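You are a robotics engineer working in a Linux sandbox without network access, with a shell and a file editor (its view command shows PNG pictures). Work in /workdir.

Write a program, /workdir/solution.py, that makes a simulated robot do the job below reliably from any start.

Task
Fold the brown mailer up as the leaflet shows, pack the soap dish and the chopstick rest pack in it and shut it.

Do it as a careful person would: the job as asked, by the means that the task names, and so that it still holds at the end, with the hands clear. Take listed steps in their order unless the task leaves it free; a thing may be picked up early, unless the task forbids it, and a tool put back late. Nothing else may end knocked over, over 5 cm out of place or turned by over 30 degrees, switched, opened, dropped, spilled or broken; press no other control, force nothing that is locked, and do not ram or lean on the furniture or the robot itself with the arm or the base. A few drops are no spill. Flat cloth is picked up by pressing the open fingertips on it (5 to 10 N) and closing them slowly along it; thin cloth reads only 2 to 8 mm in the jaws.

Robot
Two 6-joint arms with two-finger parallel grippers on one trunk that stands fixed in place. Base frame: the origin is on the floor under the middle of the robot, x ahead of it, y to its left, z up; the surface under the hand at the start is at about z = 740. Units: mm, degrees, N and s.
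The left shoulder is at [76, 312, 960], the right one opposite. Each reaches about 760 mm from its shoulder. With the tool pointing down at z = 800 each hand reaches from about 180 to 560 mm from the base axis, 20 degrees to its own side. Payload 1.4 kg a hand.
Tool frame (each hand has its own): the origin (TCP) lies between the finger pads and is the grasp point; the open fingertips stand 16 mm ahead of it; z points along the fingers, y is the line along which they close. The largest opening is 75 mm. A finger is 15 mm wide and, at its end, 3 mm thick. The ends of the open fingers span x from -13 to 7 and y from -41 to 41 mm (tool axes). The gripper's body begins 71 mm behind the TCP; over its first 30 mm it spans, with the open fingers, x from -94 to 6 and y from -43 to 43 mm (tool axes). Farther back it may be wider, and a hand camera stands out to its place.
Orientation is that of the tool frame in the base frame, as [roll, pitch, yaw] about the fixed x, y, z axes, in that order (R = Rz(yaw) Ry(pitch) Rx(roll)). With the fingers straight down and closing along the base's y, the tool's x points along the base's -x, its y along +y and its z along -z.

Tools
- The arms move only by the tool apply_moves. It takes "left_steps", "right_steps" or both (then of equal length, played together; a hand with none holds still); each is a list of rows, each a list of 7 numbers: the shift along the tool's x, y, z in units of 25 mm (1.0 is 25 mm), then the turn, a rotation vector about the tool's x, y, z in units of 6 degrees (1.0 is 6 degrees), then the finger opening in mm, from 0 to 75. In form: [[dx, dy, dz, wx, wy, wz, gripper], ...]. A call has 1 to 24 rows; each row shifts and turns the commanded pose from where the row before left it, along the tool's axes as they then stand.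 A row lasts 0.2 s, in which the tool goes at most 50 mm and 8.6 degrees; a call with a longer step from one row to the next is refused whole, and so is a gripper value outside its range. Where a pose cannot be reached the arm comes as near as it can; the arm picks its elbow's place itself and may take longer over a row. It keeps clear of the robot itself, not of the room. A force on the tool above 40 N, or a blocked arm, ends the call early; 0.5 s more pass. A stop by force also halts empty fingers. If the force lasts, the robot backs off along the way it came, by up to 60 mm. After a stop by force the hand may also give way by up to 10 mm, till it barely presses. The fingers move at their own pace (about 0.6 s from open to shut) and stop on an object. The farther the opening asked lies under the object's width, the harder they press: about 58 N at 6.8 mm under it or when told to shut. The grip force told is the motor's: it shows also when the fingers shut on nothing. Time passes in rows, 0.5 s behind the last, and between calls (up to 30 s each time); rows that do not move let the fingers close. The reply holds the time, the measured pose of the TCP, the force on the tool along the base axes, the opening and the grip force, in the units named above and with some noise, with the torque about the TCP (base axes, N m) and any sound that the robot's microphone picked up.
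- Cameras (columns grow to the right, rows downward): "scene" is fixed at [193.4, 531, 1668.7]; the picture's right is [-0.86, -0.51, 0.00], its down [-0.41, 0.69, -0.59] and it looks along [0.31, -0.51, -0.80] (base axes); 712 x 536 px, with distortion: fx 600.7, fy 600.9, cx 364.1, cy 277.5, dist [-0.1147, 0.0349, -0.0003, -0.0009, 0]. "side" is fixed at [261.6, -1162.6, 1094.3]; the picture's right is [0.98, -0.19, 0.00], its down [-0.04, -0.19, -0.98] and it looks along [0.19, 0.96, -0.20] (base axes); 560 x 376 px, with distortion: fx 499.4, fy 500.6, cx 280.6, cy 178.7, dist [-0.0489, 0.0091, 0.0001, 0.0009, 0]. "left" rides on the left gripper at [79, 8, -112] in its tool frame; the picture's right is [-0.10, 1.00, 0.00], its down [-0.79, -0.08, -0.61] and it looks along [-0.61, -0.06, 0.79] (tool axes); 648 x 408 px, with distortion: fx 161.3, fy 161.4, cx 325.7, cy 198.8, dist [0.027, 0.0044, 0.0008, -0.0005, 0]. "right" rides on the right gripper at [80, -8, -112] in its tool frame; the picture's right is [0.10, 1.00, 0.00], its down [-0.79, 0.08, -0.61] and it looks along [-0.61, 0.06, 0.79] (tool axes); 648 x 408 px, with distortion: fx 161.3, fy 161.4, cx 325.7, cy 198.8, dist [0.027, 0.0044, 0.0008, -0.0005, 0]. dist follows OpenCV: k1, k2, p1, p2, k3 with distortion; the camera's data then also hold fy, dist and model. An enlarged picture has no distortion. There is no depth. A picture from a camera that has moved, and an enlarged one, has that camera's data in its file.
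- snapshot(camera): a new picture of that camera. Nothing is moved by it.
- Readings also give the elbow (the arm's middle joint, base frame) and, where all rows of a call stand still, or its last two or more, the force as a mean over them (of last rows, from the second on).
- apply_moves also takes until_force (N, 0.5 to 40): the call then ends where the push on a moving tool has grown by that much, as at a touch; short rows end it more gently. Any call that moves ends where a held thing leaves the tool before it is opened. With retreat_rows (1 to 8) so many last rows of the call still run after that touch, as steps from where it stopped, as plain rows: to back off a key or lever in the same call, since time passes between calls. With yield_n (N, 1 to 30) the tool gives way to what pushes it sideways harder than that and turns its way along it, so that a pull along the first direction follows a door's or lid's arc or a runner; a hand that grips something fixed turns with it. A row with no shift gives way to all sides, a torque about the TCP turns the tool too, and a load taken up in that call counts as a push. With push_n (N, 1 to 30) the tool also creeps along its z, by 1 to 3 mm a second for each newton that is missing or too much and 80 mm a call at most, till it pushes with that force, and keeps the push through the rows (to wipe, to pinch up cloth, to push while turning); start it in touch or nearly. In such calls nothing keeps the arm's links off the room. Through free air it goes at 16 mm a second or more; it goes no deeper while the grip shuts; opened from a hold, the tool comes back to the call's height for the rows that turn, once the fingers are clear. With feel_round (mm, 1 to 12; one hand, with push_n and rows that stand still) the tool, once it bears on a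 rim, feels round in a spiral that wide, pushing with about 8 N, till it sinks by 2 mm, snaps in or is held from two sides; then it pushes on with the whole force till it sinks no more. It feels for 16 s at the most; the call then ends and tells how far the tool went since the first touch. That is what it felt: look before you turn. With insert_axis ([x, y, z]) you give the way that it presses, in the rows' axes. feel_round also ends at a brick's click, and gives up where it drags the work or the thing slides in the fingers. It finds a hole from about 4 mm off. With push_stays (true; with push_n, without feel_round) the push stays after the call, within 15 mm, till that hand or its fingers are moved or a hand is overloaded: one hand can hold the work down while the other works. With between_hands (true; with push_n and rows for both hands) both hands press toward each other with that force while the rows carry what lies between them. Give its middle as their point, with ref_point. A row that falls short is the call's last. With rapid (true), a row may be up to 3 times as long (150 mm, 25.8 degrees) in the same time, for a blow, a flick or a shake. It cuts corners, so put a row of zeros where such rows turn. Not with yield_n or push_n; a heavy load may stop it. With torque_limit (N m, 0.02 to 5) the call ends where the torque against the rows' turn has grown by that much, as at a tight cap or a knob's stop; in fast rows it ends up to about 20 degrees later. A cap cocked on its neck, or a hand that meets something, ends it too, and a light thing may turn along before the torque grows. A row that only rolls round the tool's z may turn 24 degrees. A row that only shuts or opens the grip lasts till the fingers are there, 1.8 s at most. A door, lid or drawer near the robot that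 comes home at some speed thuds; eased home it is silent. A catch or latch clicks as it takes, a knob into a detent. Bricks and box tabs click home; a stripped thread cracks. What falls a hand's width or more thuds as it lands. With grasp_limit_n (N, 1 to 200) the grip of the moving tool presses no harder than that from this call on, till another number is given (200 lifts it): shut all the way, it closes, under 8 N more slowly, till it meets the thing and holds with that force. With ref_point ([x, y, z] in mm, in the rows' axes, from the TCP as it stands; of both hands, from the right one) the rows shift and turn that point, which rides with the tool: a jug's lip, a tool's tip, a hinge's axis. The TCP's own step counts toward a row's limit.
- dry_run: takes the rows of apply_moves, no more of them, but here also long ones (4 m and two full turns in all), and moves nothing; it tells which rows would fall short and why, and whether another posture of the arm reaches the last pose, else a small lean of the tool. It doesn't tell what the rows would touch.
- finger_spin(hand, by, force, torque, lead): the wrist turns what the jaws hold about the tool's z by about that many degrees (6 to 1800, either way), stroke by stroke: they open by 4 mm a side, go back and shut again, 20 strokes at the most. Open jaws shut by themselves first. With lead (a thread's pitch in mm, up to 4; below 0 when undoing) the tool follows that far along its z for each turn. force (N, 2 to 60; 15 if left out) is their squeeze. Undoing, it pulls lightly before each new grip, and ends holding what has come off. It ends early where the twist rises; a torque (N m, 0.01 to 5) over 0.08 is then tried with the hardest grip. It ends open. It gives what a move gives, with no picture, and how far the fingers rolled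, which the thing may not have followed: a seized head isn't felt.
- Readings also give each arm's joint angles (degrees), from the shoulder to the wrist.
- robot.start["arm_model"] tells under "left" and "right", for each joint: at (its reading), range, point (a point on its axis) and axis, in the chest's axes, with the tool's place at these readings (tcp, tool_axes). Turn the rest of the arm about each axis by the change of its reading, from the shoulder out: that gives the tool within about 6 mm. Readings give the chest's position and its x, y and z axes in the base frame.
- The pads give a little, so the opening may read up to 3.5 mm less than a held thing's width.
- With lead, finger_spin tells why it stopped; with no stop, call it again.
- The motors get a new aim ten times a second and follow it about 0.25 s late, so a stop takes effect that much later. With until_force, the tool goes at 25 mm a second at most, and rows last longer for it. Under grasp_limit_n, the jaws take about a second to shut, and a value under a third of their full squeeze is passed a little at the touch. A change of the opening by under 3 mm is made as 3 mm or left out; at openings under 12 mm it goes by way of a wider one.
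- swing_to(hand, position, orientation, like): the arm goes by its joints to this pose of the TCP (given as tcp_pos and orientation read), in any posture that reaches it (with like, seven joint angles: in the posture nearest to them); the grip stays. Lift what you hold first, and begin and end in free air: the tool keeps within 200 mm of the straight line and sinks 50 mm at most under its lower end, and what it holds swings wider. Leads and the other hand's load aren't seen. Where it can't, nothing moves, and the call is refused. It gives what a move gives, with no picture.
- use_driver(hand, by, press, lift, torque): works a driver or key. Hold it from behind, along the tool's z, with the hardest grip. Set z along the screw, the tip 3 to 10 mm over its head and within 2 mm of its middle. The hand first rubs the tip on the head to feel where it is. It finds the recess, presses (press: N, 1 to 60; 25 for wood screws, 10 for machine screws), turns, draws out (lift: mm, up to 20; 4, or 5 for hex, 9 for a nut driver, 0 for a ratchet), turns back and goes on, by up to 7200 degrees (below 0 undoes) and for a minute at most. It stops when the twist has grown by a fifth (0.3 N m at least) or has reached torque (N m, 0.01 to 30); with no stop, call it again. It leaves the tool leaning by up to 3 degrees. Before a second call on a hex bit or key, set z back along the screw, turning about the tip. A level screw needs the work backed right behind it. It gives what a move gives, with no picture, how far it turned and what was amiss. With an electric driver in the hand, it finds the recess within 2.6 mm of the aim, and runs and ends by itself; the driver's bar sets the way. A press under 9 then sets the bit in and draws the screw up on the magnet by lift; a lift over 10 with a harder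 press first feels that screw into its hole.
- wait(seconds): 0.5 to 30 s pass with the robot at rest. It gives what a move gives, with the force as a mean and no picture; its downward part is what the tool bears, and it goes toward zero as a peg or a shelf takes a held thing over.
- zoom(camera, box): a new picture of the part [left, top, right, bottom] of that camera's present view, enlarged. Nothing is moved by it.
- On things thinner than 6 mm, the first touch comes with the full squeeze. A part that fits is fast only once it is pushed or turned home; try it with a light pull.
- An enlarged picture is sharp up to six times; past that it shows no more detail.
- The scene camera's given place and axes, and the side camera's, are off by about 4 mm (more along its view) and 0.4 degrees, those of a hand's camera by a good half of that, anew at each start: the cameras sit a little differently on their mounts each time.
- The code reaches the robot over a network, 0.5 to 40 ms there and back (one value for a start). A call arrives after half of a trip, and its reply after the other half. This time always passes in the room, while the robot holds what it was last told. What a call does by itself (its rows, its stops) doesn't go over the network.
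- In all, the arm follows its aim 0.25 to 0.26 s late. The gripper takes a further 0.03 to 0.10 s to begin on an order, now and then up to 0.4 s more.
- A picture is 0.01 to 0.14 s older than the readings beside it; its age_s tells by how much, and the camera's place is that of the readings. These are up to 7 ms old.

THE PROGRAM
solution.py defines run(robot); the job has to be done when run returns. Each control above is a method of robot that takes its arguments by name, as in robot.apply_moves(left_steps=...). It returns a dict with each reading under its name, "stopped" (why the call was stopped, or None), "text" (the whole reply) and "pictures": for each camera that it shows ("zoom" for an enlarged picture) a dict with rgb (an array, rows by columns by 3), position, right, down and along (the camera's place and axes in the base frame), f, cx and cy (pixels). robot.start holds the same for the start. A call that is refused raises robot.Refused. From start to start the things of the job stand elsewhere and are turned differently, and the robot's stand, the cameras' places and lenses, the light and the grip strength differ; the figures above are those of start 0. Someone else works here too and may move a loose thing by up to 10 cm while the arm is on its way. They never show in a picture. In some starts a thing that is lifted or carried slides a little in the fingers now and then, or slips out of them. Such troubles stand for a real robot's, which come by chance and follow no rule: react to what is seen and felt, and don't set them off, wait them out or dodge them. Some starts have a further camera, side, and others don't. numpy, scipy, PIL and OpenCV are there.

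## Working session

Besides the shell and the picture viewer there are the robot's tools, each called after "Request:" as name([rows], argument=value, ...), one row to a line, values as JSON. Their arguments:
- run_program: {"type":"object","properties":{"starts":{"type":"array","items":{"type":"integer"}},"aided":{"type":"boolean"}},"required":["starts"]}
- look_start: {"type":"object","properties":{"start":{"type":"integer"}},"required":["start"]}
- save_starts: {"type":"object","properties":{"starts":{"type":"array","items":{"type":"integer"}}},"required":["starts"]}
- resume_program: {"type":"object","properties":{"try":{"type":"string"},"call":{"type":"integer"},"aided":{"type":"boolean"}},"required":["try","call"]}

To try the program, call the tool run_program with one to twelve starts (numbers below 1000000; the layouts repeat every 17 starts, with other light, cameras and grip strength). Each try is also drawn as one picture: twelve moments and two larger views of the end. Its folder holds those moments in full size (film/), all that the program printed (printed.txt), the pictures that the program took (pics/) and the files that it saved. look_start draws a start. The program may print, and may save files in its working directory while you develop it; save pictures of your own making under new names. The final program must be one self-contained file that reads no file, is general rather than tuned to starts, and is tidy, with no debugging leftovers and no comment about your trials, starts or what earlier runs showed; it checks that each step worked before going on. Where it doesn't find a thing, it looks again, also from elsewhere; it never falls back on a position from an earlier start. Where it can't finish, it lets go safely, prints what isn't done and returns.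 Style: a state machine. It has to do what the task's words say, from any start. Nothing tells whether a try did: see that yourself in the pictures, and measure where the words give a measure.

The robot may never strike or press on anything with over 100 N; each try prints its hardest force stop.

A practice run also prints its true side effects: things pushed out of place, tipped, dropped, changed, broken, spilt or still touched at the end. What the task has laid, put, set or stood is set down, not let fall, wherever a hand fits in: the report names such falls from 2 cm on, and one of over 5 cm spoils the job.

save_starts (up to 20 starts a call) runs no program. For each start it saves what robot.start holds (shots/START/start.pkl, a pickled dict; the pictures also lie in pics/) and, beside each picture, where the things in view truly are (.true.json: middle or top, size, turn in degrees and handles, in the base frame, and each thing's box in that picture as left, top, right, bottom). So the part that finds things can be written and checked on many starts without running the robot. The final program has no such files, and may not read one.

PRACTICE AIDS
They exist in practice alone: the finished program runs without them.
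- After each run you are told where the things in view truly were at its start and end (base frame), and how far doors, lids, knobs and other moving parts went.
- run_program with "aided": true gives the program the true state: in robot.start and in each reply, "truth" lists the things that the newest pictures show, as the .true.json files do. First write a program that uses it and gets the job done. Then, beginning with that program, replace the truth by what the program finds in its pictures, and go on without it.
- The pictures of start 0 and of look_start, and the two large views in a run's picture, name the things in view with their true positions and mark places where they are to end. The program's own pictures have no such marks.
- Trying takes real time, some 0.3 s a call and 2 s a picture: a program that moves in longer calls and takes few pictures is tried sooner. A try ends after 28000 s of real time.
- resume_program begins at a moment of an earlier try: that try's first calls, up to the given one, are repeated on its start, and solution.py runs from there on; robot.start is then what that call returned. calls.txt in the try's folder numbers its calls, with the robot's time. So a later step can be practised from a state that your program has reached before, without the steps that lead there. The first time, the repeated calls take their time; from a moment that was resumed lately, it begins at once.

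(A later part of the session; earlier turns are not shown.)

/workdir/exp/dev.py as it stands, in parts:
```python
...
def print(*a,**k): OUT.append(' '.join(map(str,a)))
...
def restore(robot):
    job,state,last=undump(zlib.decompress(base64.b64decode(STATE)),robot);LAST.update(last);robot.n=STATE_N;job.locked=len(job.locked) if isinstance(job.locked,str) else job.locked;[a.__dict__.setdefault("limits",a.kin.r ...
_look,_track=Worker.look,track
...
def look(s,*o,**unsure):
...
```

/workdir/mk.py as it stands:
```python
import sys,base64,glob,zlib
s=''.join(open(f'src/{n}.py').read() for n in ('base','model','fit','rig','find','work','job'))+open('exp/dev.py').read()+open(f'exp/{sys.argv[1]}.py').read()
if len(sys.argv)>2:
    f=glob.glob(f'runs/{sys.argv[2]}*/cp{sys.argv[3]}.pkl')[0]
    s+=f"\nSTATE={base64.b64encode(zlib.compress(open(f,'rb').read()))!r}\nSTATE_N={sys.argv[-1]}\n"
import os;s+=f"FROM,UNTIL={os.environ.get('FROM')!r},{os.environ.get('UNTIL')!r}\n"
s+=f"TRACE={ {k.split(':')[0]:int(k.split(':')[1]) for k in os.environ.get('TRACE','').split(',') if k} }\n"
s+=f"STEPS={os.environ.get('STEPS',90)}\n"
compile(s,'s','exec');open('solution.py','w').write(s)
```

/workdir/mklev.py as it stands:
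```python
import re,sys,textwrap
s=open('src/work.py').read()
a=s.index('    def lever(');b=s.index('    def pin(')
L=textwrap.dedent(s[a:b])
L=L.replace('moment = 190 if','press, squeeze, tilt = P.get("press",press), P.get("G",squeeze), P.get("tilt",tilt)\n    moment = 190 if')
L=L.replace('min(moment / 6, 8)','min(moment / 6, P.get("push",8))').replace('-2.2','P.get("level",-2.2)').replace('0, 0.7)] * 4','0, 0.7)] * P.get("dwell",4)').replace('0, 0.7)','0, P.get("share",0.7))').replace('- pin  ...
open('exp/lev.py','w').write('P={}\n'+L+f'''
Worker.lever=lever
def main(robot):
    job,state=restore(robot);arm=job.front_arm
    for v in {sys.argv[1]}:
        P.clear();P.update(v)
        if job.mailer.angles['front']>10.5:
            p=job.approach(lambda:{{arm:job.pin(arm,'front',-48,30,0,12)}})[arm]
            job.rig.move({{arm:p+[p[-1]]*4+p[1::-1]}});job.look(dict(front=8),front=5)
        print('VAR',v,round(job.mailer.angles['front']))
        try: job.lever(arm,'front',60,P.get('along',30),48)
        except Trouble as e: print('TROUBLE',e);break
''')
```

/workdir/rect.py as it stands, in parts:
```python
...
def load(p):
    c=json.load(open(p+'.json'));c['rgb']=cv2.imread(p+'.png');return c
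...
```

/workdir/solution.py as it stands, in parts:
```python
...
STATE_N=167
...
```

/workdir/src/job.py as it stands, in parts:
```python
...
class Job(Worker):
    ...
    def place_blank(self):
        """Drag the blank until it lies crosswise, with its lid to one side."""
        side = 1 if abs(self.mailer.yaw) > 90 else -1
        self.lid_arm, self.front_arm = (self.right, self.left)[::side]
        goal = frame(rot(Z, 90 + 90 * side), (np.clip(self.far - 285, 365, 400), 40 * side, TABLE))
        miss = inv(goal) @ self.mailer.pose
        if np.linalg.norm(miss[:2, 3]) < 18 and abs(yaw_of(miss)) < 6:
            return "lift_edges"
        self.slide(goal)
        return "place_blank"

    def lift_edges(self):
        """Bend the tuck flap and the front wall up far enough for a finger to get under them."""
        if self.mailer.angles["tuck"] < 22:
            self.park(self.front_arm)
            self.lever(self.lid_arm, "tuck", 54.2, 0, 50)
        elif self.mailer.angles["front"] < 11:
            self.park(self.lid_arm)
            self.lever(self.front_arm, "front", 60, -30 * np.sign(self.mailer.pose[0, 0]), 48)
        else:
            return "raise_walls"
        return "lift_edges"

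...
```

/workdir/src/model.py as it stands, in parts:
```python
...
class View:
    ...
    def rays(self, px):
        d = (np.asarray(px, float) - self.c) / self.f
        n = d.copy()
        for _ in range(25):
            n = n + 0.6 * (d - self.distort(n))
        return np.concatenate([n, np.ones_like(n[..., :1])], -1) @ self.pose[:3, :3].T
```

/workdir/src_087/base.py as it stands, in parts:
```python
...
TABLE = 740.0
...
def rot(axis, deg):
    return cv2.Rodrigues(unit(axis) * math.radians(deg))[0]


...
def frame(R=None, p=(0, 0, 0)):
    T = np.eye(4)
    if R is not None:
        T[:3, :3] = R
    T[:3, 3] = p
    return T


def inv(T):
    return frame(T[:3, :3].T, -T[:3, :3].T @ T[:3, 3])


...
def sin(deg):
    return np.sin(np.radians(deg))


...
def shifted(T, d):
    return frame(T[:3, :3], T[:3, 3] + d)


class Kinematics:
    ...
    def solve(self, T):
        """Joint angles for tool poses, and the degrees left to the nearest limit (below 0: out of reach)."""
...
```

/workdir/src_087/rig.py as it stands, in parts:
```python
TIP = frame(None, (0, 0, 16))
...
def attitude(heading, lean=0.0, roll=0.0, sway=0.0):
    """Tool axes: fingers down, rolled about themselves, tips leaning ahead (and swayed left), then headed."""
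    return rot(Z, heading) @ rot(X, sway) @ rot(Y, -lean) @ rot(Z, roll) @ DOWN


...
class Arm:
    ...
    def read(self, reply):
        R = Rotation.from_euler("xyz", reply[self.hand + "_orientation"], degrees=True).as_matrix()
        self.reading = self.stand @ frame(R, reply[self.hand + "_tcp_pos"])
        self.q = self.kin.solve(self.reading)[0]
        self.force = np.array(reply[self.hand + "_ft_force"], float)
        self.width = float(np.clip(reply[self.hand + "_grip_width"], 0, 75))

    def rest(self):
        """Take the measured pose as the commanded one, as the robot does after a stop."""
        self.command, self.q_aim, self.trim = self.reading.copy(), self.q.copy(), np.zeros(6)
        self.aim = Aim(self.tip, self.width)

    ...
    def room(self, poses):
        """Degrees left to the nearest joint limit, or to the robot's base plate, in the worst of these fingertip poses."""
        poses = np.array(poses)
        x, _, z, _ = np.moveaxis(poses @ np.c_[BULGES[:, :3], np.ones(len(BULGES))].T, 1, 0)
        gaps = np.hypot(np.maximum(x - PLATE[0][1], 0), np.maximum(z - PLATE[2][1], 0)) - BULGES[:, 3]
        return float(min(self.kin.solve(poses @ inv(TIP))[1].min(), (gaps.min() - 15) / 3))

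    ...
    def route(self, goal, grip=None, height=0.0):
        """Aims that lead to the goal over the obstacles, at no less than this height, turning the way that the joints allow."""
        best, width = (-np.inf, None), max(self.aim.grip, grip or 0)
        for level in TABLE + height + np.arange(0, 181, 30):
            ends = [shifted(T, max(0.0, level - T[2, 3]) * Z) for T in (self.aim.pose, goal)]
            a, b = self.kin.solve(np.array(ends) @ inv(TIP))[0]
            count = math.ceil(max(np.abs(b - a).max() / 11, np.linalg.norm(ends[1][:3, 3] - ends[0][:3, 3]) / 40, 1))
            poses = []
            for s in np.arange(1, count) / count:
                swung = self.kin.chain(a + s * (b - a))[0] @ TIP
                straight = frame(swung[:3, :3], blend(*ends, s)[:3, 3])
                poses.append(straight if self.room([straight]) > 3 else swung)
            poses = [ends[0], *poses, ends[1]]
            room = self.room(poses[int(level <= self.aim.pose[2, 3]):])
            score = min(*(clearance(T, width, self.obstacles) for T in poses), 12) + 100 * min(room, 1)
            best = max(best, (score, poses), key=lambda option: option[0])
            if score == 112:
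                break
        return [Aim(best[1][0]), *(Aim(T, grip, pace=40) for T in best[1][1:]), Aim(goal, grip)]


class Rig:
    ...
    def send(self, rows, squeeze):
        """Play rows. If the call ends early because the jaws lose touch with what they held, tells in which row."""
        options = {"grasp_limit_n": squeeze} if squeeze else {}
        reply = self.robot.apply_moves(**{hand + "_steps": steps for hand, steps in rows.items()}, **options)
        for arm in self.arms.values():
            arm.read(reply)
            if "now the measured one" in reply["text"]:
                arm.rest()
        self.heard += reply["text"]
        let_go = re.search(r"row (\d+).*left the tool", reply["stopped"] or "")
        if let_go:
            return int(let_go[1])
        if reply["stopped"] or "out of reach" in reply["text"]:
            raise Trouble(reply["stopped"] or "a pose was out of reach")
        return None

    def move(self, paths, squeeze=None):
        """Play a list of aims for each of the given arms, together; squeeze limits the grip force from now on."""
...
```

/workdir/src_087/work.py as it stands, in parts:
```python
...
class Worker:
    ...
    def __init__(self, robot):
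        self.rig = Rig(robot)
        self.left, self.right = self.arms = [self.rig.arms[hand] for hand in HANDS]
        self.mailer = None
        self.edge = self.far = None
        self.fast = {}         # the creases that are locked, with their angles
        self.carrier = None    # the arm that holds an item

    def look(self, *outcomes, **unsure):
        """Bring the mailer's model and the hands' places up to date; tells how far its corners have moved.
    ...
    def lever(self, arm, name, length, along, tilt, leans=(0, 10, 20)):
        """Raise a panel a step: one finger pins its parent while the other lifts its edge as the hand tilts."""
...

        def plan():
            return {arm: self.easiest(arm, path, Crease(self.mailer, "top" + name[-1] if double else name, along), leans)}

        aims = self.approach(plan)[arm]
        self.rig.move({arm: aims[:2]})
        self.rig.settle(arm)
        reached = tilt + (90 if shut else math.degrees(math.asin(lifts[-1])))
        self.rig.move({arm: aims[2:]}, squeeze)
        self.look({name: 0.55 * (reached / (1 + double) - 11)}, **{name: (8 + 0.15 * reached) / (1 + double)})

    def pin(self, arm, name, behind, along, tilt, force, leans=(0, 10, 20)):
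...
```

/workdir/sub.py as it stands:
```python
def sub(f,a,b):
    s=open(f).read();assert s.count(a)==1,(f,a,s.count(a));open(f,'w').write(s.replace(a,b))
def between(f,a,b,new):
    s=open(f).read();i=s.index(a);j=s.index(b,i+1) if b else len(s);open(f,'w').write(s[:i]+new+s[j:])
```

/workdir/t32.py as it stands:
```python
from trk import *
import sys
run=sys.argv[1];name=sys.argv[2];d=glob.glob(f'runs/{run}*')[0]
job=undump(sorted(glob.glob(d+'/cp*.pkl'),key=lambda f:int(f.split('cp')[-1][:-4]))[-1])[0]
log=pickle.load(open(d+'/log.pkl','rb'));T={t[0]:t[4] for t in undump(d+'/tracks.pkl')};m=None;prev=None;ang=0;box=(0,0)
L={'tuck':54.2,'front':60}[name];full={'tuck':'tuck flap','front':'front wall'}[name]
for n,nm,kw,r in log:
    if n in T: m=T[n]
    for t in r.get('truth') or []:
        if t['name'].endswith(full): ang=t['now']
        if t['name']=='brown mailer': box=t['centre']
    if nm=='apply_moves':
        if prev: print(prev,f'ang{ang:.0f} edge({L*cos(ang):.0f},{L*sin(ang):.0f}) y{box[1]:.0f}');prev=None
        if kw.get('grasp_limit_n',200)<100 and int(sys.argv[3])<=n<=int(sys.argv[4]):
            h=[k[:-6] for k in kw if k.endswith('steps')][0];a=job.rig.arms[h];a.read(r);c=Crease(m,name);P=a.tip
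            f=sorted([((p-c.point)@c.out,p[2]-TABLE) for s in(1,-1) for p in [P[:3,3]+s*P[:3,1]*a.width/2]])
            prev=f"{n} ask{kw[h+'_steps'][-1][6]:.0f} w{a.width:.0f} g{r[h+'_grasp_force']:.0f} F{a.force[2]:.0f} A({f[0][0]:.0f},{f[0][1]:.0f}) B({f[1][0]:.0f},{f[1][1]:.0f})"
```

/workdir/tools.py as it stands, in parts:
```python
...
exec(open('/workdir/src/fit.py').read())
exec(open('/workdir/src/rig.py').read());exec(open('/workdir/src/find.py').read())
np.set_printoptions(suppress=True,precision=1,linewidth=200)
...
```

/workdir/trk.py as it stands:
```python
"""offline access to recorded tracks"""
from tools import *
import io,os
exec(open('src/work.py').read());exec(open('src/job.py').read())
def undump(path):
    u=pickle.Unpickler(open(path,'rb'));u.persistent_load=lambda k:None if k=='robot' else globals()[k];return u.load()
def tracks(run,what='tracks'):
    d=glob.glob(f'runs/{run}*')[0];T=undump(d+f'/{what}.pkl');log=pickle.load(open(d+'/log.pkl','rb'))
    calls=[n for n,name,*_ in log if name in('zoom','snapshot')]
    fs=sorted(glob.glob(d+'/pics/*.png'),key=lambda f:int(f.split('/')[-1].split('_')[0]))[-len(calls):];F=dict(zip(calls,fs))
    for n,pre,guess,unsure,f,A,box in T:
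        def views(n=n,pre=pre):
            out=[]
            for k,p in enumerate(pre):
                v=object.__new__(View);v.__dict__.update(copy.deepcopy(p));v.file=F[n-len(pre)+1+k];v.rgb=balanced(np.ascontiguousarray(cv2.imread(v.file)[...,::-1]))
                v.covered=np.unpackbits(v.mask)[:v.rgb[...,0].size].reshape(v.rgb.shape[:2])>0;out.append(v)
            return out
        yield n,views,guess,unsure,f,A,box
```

Request:
resume_program(try="090_start20", call=167, aided=true)

```text
start 20: the program ran to its end; ended at 173 s after 10 calls; force stops 0; side effects: post box is still touched; picture: runs/091_start20/film.png
truly, at the start (base frame, mm): brown mailer middle [331.0, 100.0, 741.0], turned -117.0 degrees; soap dish middle [352.0, 438.0, 749.0], turned -134.0 degrees; brown mailer inside top [335.0, 99.0, 743.0], turned -117.0 degrees; chopstick rest pack middle [265.0, -170.0, 748.0], turned -35.0 degrees; brown mailer right wall top middle [257.0, -43.0, 741.0], turned to 0.0 degrees (shut 90.0, open 0.0); brown mailer right outer wall middle [272.0, -14.0, 741.0], turned to -0.0 degrees (shut 90.0, open 0.0); brown mailer right inner wall middle [242.0, -72.0, 741.0], turned to 0.0 degrees (shut 90.0, open 0.0); brown mailer right back ear middle [352.0, -46.0, 741.0], turned to 0.0 degrees (shut 90.0, open 0.0); brown mailer right front ear middle [199.0, 33.0, 741.0], turned to -0.0 degrees (shut 90.0, open 0.0); brown mailer back wall middle [409.0, 60.0, 741.0], turned to -0.0 degrees (shut 90.0, open 0.0); brown mailer front wall middle [254.0, 141.0, 741.0], turned to 0.0 degrees (shut 90.0, open 0.0); brown mailer right lid wing middle [436.0, -77.0, 741.0], turned to 0.0 degrees (shut 90.0, open 0.0);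 brown mailer left front ear middle [310.0, 247.0, 741.0], turned to -0.0 degrees (shut 90.0, open 0.0); brown mailer left wall top middle [406.0, 244.0, 741.0], turned to 0.0 degrees (shut 90.0, open 0.0); brown mailer left outer wall middle [391.0, 214.0, 741.0], turned to -0.0 degrees (shut 90.0, open 0.0); brown mailer left inner wall middle [421.0, 273.0, 741.0], turned to 0.0 degrees (shut 90.0, open 0.0)
truly, at the end (base frame, mm): brown mailer middle [350.0, 47.0, 741.0], turned -175.0 degrees; soap dish middle [352.0, 438.0, 749.0], turned -134.0 degrees; brown mailer inside top [350.0, 43.0, 743.0], turned -175.0 degrees; chopstick rest pack middle [381.0, -463.0, 748.0], turned 0.0 degrees; brown mailer front wall middle [342.0, 133.0, 746.0], turned to 9.7 degrees (shut 90.0, open 0.0); brown mailer right front ear middle [222.0, 121.0, 746.0], turned to 0.0 degrees (shut 90.0, open 0.0); brown mailer right outer wall middle [222.0, 35.0, 742.0], turned to 0.0 degrees (shut 90.0, open 0.0); brown mailer left front ear middle [462.0, 143.0, 746.0], turned to 0.0 degrees (shut 90.0, open 0.0); brown mailer right wall top middle [189.0, 32.0, 742.0], turned to -0.0 degrees (shut 90.0, open 0.0); brown mailer back wall middle [358.0, -41.0, 742.0], turned to 0.0 degrees (shut 90.0, open 0.0); brown mailer left outer wall middle [478.0, 58.0, 742.0], turned to 0.1 degrees (shut 90.0, open 0.0); brown mailer right inner wall middle [156.0, 29.0, 742.0], turned to -0.0 degrees (shut 90.0, open 0.0); brown mailer right back ear middle [238.0, -50.0, 742.0], turned to 0.1 degrees (shut 90.0, open 0.0); brown mailer left wall top middle [511.0, 61.0, 742.0], turned to -0.0 degrees (shut 90.0, open 0.0); brown mailer left back ear middle [478.0, -28.0, 742.0], turned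 to 0.1 degrees (shut 90.0, open 0.0); brown mailer left inner wall middle [544.0, 64.0, 742.0], turned to -0.0 degrees (shut 90.0, open 0.0)
truly, parts that move: brown mailer right wall top turns from 90 (shut) to 0 (open) degrees: 0 at the start, 0 to 0 on the way, -0 at the end; brown mailer right outer wall turns from 90 (shut) to 0 (open) degrees: -0 at the start, -0 to -0 on the way, 0 at the end; brown mailer right inner wall turns from 90 (shut) to 0 (open) degrees: 0 at the start, 0 to 0 on the way, -0 at the end; brown mailer right back ear turns from 90 (shut) to 0 (open) degrees: 0 at the start, 0 to 0.1 on the way, 0.1 at the end; brown mailer right front ear turns from 90 (shut) to 0 (open) degrees: -0 at the start, -0 to -0 on the way, 0 at the end; brown mailer back wall turns from 90 (shut) to 0 (open) degrees: -0 at the start, -0 to -0 on the way, 0 at the end; brown mailer front wall turns from 90 (shut) to 0 (open) degrees: 0 at the start, 0 to 9.7 on the way, 9.7 at the end; brown mailer right lid wing turns from 90 (shut) to 0 (open) degrees: 0 at the start, 0 to 0.3 on the way, 0.3 at the end
real 10 TROUBLE a pose was out of reach
```

```bash
cd /workdir && cat runs/091_start20/out.txt; python3 t32.py 091 front 0 999 | grep -v ask75
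```

```text
VAR {} 10
   ! 177 left hand out of reach, approached as far as the arm can: row 8 (row 8: the arm would meet the robot's body; short by 7.0 mm and 1
TROUBLE a pose was out of reachTraceback (most recent call last):
  File "/workdir/t32.py", line 4, in <module>
    job=undump(sorted(glob.glob(d+'/cp*.pkl'),key=lambda f:int(f.split('cp')[-1][:-4]))[-1])[0]
               ~~~~~~~~~~~~~~~~~~~~~~~~~~~~~~~~~~~~~~~~~~~~~~~~~~~~~~~~~~~~~~~~~~~~~~~~^^^^
IndexError: list index out of range
```

```bash
cd /workdir && sed -i "s/job.pin(arm,'front',-48,30,0,12)/job.pin(arm,'front',-48,-30,0,12)/" mklev.py && python3 mklev.py "[dict(along=-30)]*3+[dict(along=-30,G=14),dict(along=-30,inset=3),dict(along=-30,inset=-3)]" && echo "    checkpoint(job,state)" >> exp/lev.py && python3 mk.py lev 090 167
```

```text
(no output)
```

Request:
resume_program(try="090_start20", call=167, aided=true)

```text
start 20: the program ran to its end; ended at 279 s after 112 calls; force stops 0; side effects: none; picture: runs/092_start20/film.png
truly, at the start (base frame, mm): brown mailer middle [331.0, 100.0, 741.0], turned -117.0 degrees; soap dish middle [352.0, 438.0, 749.0], turned -134.0 degrees; brown mailer inside top [335.0, 99.0, 743.0], turned -117.0 degrees; chopstick rest pack middle [265.0, -170.0, 748.0], turned -35.0 degrees; brown mailer right wall top middle [257.0, -43.0, 741.0], turned to 0.0 degrees (shut 90.0, open 0.0); brown mailer right outer wall middle [272.0, -14.0, 741.0], turned to -0.0 degrees (shut 90.0, open 0.0); brown mailer right inner wall middle [242.0, -72.0, 741.0], turned to 0.0 degrees (shut 90.0, open 0.0); brown mailer right back ear middle [352.0, -46.0, 741.0], turned to 0.0 degrees (shut 90.0, open 0.0); brown mailer right front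 ear middle [199.0, 33.0, 741.0], turned to -0.0 degrees (shut 90.0, open 0.0); brown mailer back wall middle [409.0, 60.0, 741.0], turned to -0.0 degrees (shut 90.0, open 0.0); brown mailer front wall middle [254.0, 141.0, 741.0], turned to 0.0 degrees (shut 90.0, open 0.0); brown mailer right lid wing middle [436.0, -77.0, 741.0], turned to 0.0 degrees (shut 90.0, open 0.0); brown mailer left front ear middle [310.0, 247.0, 741.0], turned to -0.0 degrees (shut 90.0, open 0.0); brown mailer left wall top middle [406.0, 244.0, 741.0], turned to 0.0 degrees (shut 90.0, open 0.0); brown mailer left outer wall middle [391.0, 214.0, 741.0], turned to -0.0 degrees (shut 90.0, open 0.0); brown mailer left inner wall middle [421.0, 273.0, 741.0], turned to 0.0 degrees (shut 90.0, open 0.0)
truly, at the end (base frame, mm): brown mailer middle [346.0, 13.0, 742.0], turned -177.0 degrees; soap dish middle [352.0, 438.0, 749.0], turned -134.0 degrees; brown mailer inside top [347.0, 9.0, 743.0], turned -177.0 degrees; chopstick rest pack middle [381.0, -463.0, 748.0], turned 0.0 degrees; brown mailer front wall middle [343.0, 87.0, 766.0], turned to 54.1 degrees (shut 90.0, open 0.0); brown mailer left front ear middle [463.0, 92.0, 765.0], turned to 0.0 degrees (shut 90.0, open 0.0); brown mailer left outer wall middle [475.0, 18.0, 742.0], turned to 0.0 degrees (shut 90.0, open 0.0); brown mailer right front ear middle [223.0, 81.0, 765.0], turned to 0.0 degrees (shut 90.0, open 0.0); brown mailer left wall top middle [508.0, 20.0, 742.0], turned to -0.0 degrees (shut 90.0, open 0.0); brown mailer back wall middle [350.0, -75.0, 742.0], turned to -0.0 degrees (shut 90.0, open 0.0); brown mailer right outer wall middle [218.0, 7.0, 742.0], turned to 0.0 degrees (shut 90.0, open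 0.0); brown mailer left back ear middle [471.0, -68.0, 742.0], turned to 0.0 degrees (shut 90.0, open 0.0); brown mailer left inner wall middle [541.0, 21.0, 742.0], turned to -0.0 degrees (shut 90.0, open 0.0); brown mailer right wall top middle [185.0, 5.0, 742.0], turned to -0.0 degrees (shut 90.0, open 0.0); brown mailer right back ear middle [230.0, -79.0, 742.0], turned to 0.1 degrees (shut 90.0, open 0.0); brown mailer right inner wall middle [152.0, 4.0, 742.0], turned to -0.0 degrees (shut 90.0, open 0.0)
truly, parts that move: brown mailer right wall top turns from 90 (shut) to 0 (open) degrees: 0 at the start, 0 to 0 on the way, -0 at the end; brown mailer right outer wall turns from 90 (shut) to 0 (open) degrees: -0 at the start, -0 to 0.1 on the way, 0 at the end; brown mailer right inner wall turns from 90 (shut) to 0 (open) degrees: 0 at the start, 0 to 0 on the way, -0 at the end; brown mailer right back ear turns from 90 (shut) to 0 (open) degrees: 0 at the start, 0 to 0.1 on the way, 0.1 at the end; brown mailer right front ear turns from 90 (shut) to 0 (open) degrees: -0 at the start, -0 to -0 on the way, 0 at the end; brown mailer back wall turns from 90 (shut) to 0 (open) degrees: -0 at the start, -0.1 to -0 on the way, -0 at the end; brown mailer front wall turns from 90 (shut) to 0 (open) degrees: 0 at the start, 0 to 107.4 on the way, 54.1 at the end; brown mailer right lid wing turns from 90 (shut) to 0 (open) degrees: 0 at the start, 0 to 0 on the way, 0 at the end
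real 172 ==lift_edges 279
```

```bash
cd /workdir && cat runs/092_start20/out.txt; python3 t32.py 092 front 0 999 | grep -v ask75
```

```text
VAR {'along': -30} 10
[182] q.91.91 box 349,38,-176 front=20 
[192] q.92.92 box 349,38,-176 front=15 
VAR {'along': -30} 15
[208] q.90.91 box 348,33,-176 front=31 
[218] q.95.85 box 348,27,-176 front=23 
VAR {'along': -30} 21
[234] q.90.90 box 347,21,-177 front=35 
[239] q.89 box 347,20,-177 front=34 
[244] q.94.82 box 347,13,-177 front=26 
VAR {'along': -30, 'G': 14} 24
[260] q.86.82 box 347,15,-177 front=54 
[270] q.75.86 box 346,13,-177  
VAR {'along': -30, 'inset': 3} 55
TROUBLE the left hand cannot reach [373.  79. 828.]
==lift_edges 279
176 ask43 w55 g13 F14 A(-17,5) B(24,42) ang20 edge(56,20) y38
202 ask40 w54 g9 F13 A(-11,5) B(28,43) ang31 edge(52,31) y33
228 ask36 w50 g8 F12 A(-12,6) B(24,40) ang35 edge(49,35) y21
254 ask33 w32 g0 F12 A(-16,5) B(7,26) ang54 edge(35,49) y15
```

```bash
cd /workdir && cat > t35.py <<'E'
from trk import *
job,state,_=undump('runs/088_start20/cp222.pkl')
log=pickle.load(open('runs/088_start20/log.pkl','rb'))
a=job.left
print(a.kin.range.T)
def show(T):
    q,r=a.kin.solve(T@inv(TIP));print(T[:3,3].round(),q.round(),round(float(r),1),round(a.room([T]),1))
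for n,nm,kw,r in log:
    if n>=221 and nm=='apply_moves':
        a.read(r);print(n,{k:len(v) for k,v in kw.items() if 'steps' in k},r['left_ft_force'],end=' ');show(a.tip)
a.rest()
for aim in a.route(frame(attitude(a.side * 35, 15), (300, -a.side * 400, TABLE + 190)),None,110): show(aim.pose)
E
python3 t35.py
```

```text
[[-148.1  -88.5    3.7  -83.9    1.5 -118.5]
 [ 172.9  117.5  176.7   92.1  177.5  117.5]]
221 {'left_steps': 1} [-0.8, 0.8, -0.1] [310. 126. 748.] [ 35.  22. 133.  16.  94.  40.] 44.2 4.7
222 {'left_steps': 24} [0.1, -0.7, 11.3] [308. 127. 741.] [ 35.  23. 133.  15.  94.  40.] 43.6 3.4
223 {'left_steps': 14, 'right_steps': 14} [-0.2, -0.2, -2.2] [275. 192. 800.] [ 33.  11. 133.  38. 102.  33.] 44.1 16.5
224 {'left_steps': 1, 'right_steps': 1} [-1.6, 3.3, 1.0] [283. 163. 805.] [ 42.  20. 121.  48. 108.  43.] 44.2 16.2
225 {'left_steps': 1, 'right_steps': 1} [-1.3, 2.7, 0.4] [292. 130. 807.] [ 48.  32. 105.  61. 113.  52.] 31.5 14.9
226 {'left_steps': 1, 'right_steps': 1} [-2.2, 3.3, 0.1] [301.  95. 811.] [ 53.  46.  85.  77. 117.  61.] 15.6 13.4
227 {'left_steps': 6, 'right_steps': 6} [-1.6, 1.9, -0.3] [309.  68. 811.] [ 55.  57.  68.  89. 118.  66.] 3.0 3.0
228 {'left_steps': 1} [-0.1, 2.0, 0.7] [307.  72. 810.] [ 55.  57.  69.  89. 119.  66.] 2.9 2.9
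229 {'left_steps': 1} [0.4, 0.6, -1.1] [307.  72. 810.] [ 55.  57.  69.  89. 119.  66.] 2.9 2.9
230 {'left_steps': 1} [-0.5, 1.2, -0.5] [307.  72. 811.] [ 55.  57.  69.  89. 119.  66.] 2.9 2.9
231 {'left_steps': 4, 'right_steps': 4} [1.2, 0.2, -1.2] [307.  72. 811.] [ 55.  57.  69.  89. 119.  66.] 2.9 2.9
232 {'left_steps': 1} [0.1, -0.6, -0.3] [307.  71. 813.] [ 55.  56.  69.  89. 119.  66.] 2.9 2.9
233 {'left_steps': 1} [1.2, -0.5, -0.5] [306.  72. 814.] [ 55.  56.  69.  89. 119.  66.] 3.0 3.0
234 {'left_steps': 4, 'right_steps': 4} [1.4, -1.0, 0.3] [306.  72. 813.] [ 55.  56.  69.  89. 119.  66.] 3.0 3.0
[306.  72. 850.] [ 55.  53.  67.  95. 119.  66.] -2.9 -2.9
[320. 101. 865.] [ 49.  48.  71.  92. 115.  55.] -0.2 -0.2
[305. 127. 863.] [ 45.  40.  83.  85. 110.  48.] 6.9 6.9
[304. 154. 870.] [ 39.  34.  90.  81. 106.  38.] 11.3 11.3
[304. 181. 877.] [ 33.  28.  97.  77. 103.  29.] 15.1 15.1
[303. 209. 883.] [ 27.  22. 102.  74.  99.  18.] 18.4 18.4
[303. 236. 890.] [ 20.  17. 107.  71.  96.   8.] 21.1 21.1
[302. 263. 897.] [ 13.  11. 111.  69.  93.  -3.] 23.3 23.3
[302. 291. 903.] [  5.   6. 114.  67.  90. -14.] 25.0 25.0
[301. 318. 910.] [ -2.   1. 116.  66.  87. -25.] 26.3 26.3
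[301. 345. 917.] [-10.  -3. 118.  65.  84. -37.] 27.4 27.4
[300. 373. 923.] [-18.  -6. 119.  64.  80. -48.] 28.5 28.5
[300. 400. 930.] [-26.  -9. 120.  62.  77. -60.] 29.8 29.8
[300. 400. 930.] [-26.  -9. 120.  62.  77. -60.] 29.8 29.8
```

```bash
cd /workdir && cp -r src src_092 && cat sub.py && python3 - <<'E'
import pickle
log=pickle.load(open('runs/088_start20/log.pkl','rb'))
print([l for n,nm,kw,r in log if n==222 for l in r['text'].split('\n') if 'reach' in l])
E
grep -n "rays" src/*.py tools.py
```

```text
def sub(f,a,b):
    s=open(f).read();assert s.count(a)==1,(f,a,s.count(a));open(f,'w').write(s.replace(a,b))
def between(f,a,b,new):
    s=open(f).read();i=s.index(a);j=s.index(b,i+1) if b else len(s);open(f,'w').write(s[:i]+new+s[j:])
["left hand out of reach, approached as far as the arm can: row 8 (row 8: the arm would meet the robot's body; short by 6.0 mm and 1.0 degrees)"]
src/model.py:108:    def rays(self, px):
```

```bash
cd /workdir && python3 - <<'E'
from sub import *
between('src/model.py','\n    def rays(self, px):',None,'')
sub('src/rig.py','''        for arm in self.arms.values():
            arm.read(reply)
            if "now the measured one" in reply["text"]:
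''','''        short = "out of reach" in reply["text"]
        for arm in self.arms.values():
            arm.read(reply)
            if "now the measured one" in reply["text"] or short and arm.hand in rows:
''')
sub('src/rig.py','''if reply["stopped"] or "out of reach" in reply["text"]:''','''if reply["stopped"] or short:''')
sub('src/rig.py','''        best, width = (-np.inf, None), max(self.aim.grip, grip or 0)
''','''        def raised(pose):
            return max((shifted(pose, share * max(0.0, level - pose[2, 3]) * Z) for share in (1, 0.7, 0.4, 0)),
                       key=lambda T: min(self.room([T]), 1))

        best, width = (-np.inf, None), max(self.aim.grip, grip or 0)
''')
sub('src/rig.py','''ends = [shifted(T, max(0.0, level - T[2, 3]) * Z) for T in (self.aim.pose, goal)]''','''ends = [raised(self.aim.pose), raised(goal)]''')
sub('src/job.py','''        goal = frame(rot(Z, 90 + 90 * side), (np.clip(self.far - 285, 365, 400), 40 * side, TABLE))
''','''        sweep = 285 if abs(sin(self.mailer.yaw)) > sin(40) else 268
        goal = frame(rot(Z, 90 + 90 * side), (np.clip(self.far - sweep, 650 - sweep, 400), 40 * side, TABLE))
''')
sub('src/job.py','''            self.lever(self.front_arm, "front", 60, -30 * np.sign(self.mailer.pose[0, 0]), 48)
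''','''            self.lever(self.front_arm, "front", 60, math.copysign(30, (372 - self.mailer.pose[0, 3]) * self.mailer.pose[0, 0]), 48)
''')
sub('src/work.py','''        self.rig.move({arm: aims[2:]}, squeeze)
        self.look({name: 0.55 * (reached / (1 + double) - 11)}, **{name: (8 + 0.15 * reached) / (1 + double)})
''','''        self.rig.move({arm: aims[2:]}, squeeze + (0, 3, -2)[self.slips % 3])
        self.look({name: 0.55 * (reached / (1 + double) - 11)}, **{name: (8 + 0.15 * reached) / (1 + double)})
        self.slips = 0 if self.mailer.angles[name] * (1 + double) > rest + 3 else self.slips + 1
''')
sub('src/work.py','''        self.carrier = None    # the arm that holds an item
''','''        self.carrier = None    # the arm that holds an item
        self.slips = 0         # how often in a row an edge has not come up; each time another squeeze is tried
''')
sub('exp/dev.py','robot.n=STATE_N;','robot.n=STATE_N;job.__dict__.setdefault("slips",0);')
E
python3 mk.py all
```

```text
(no output)
```

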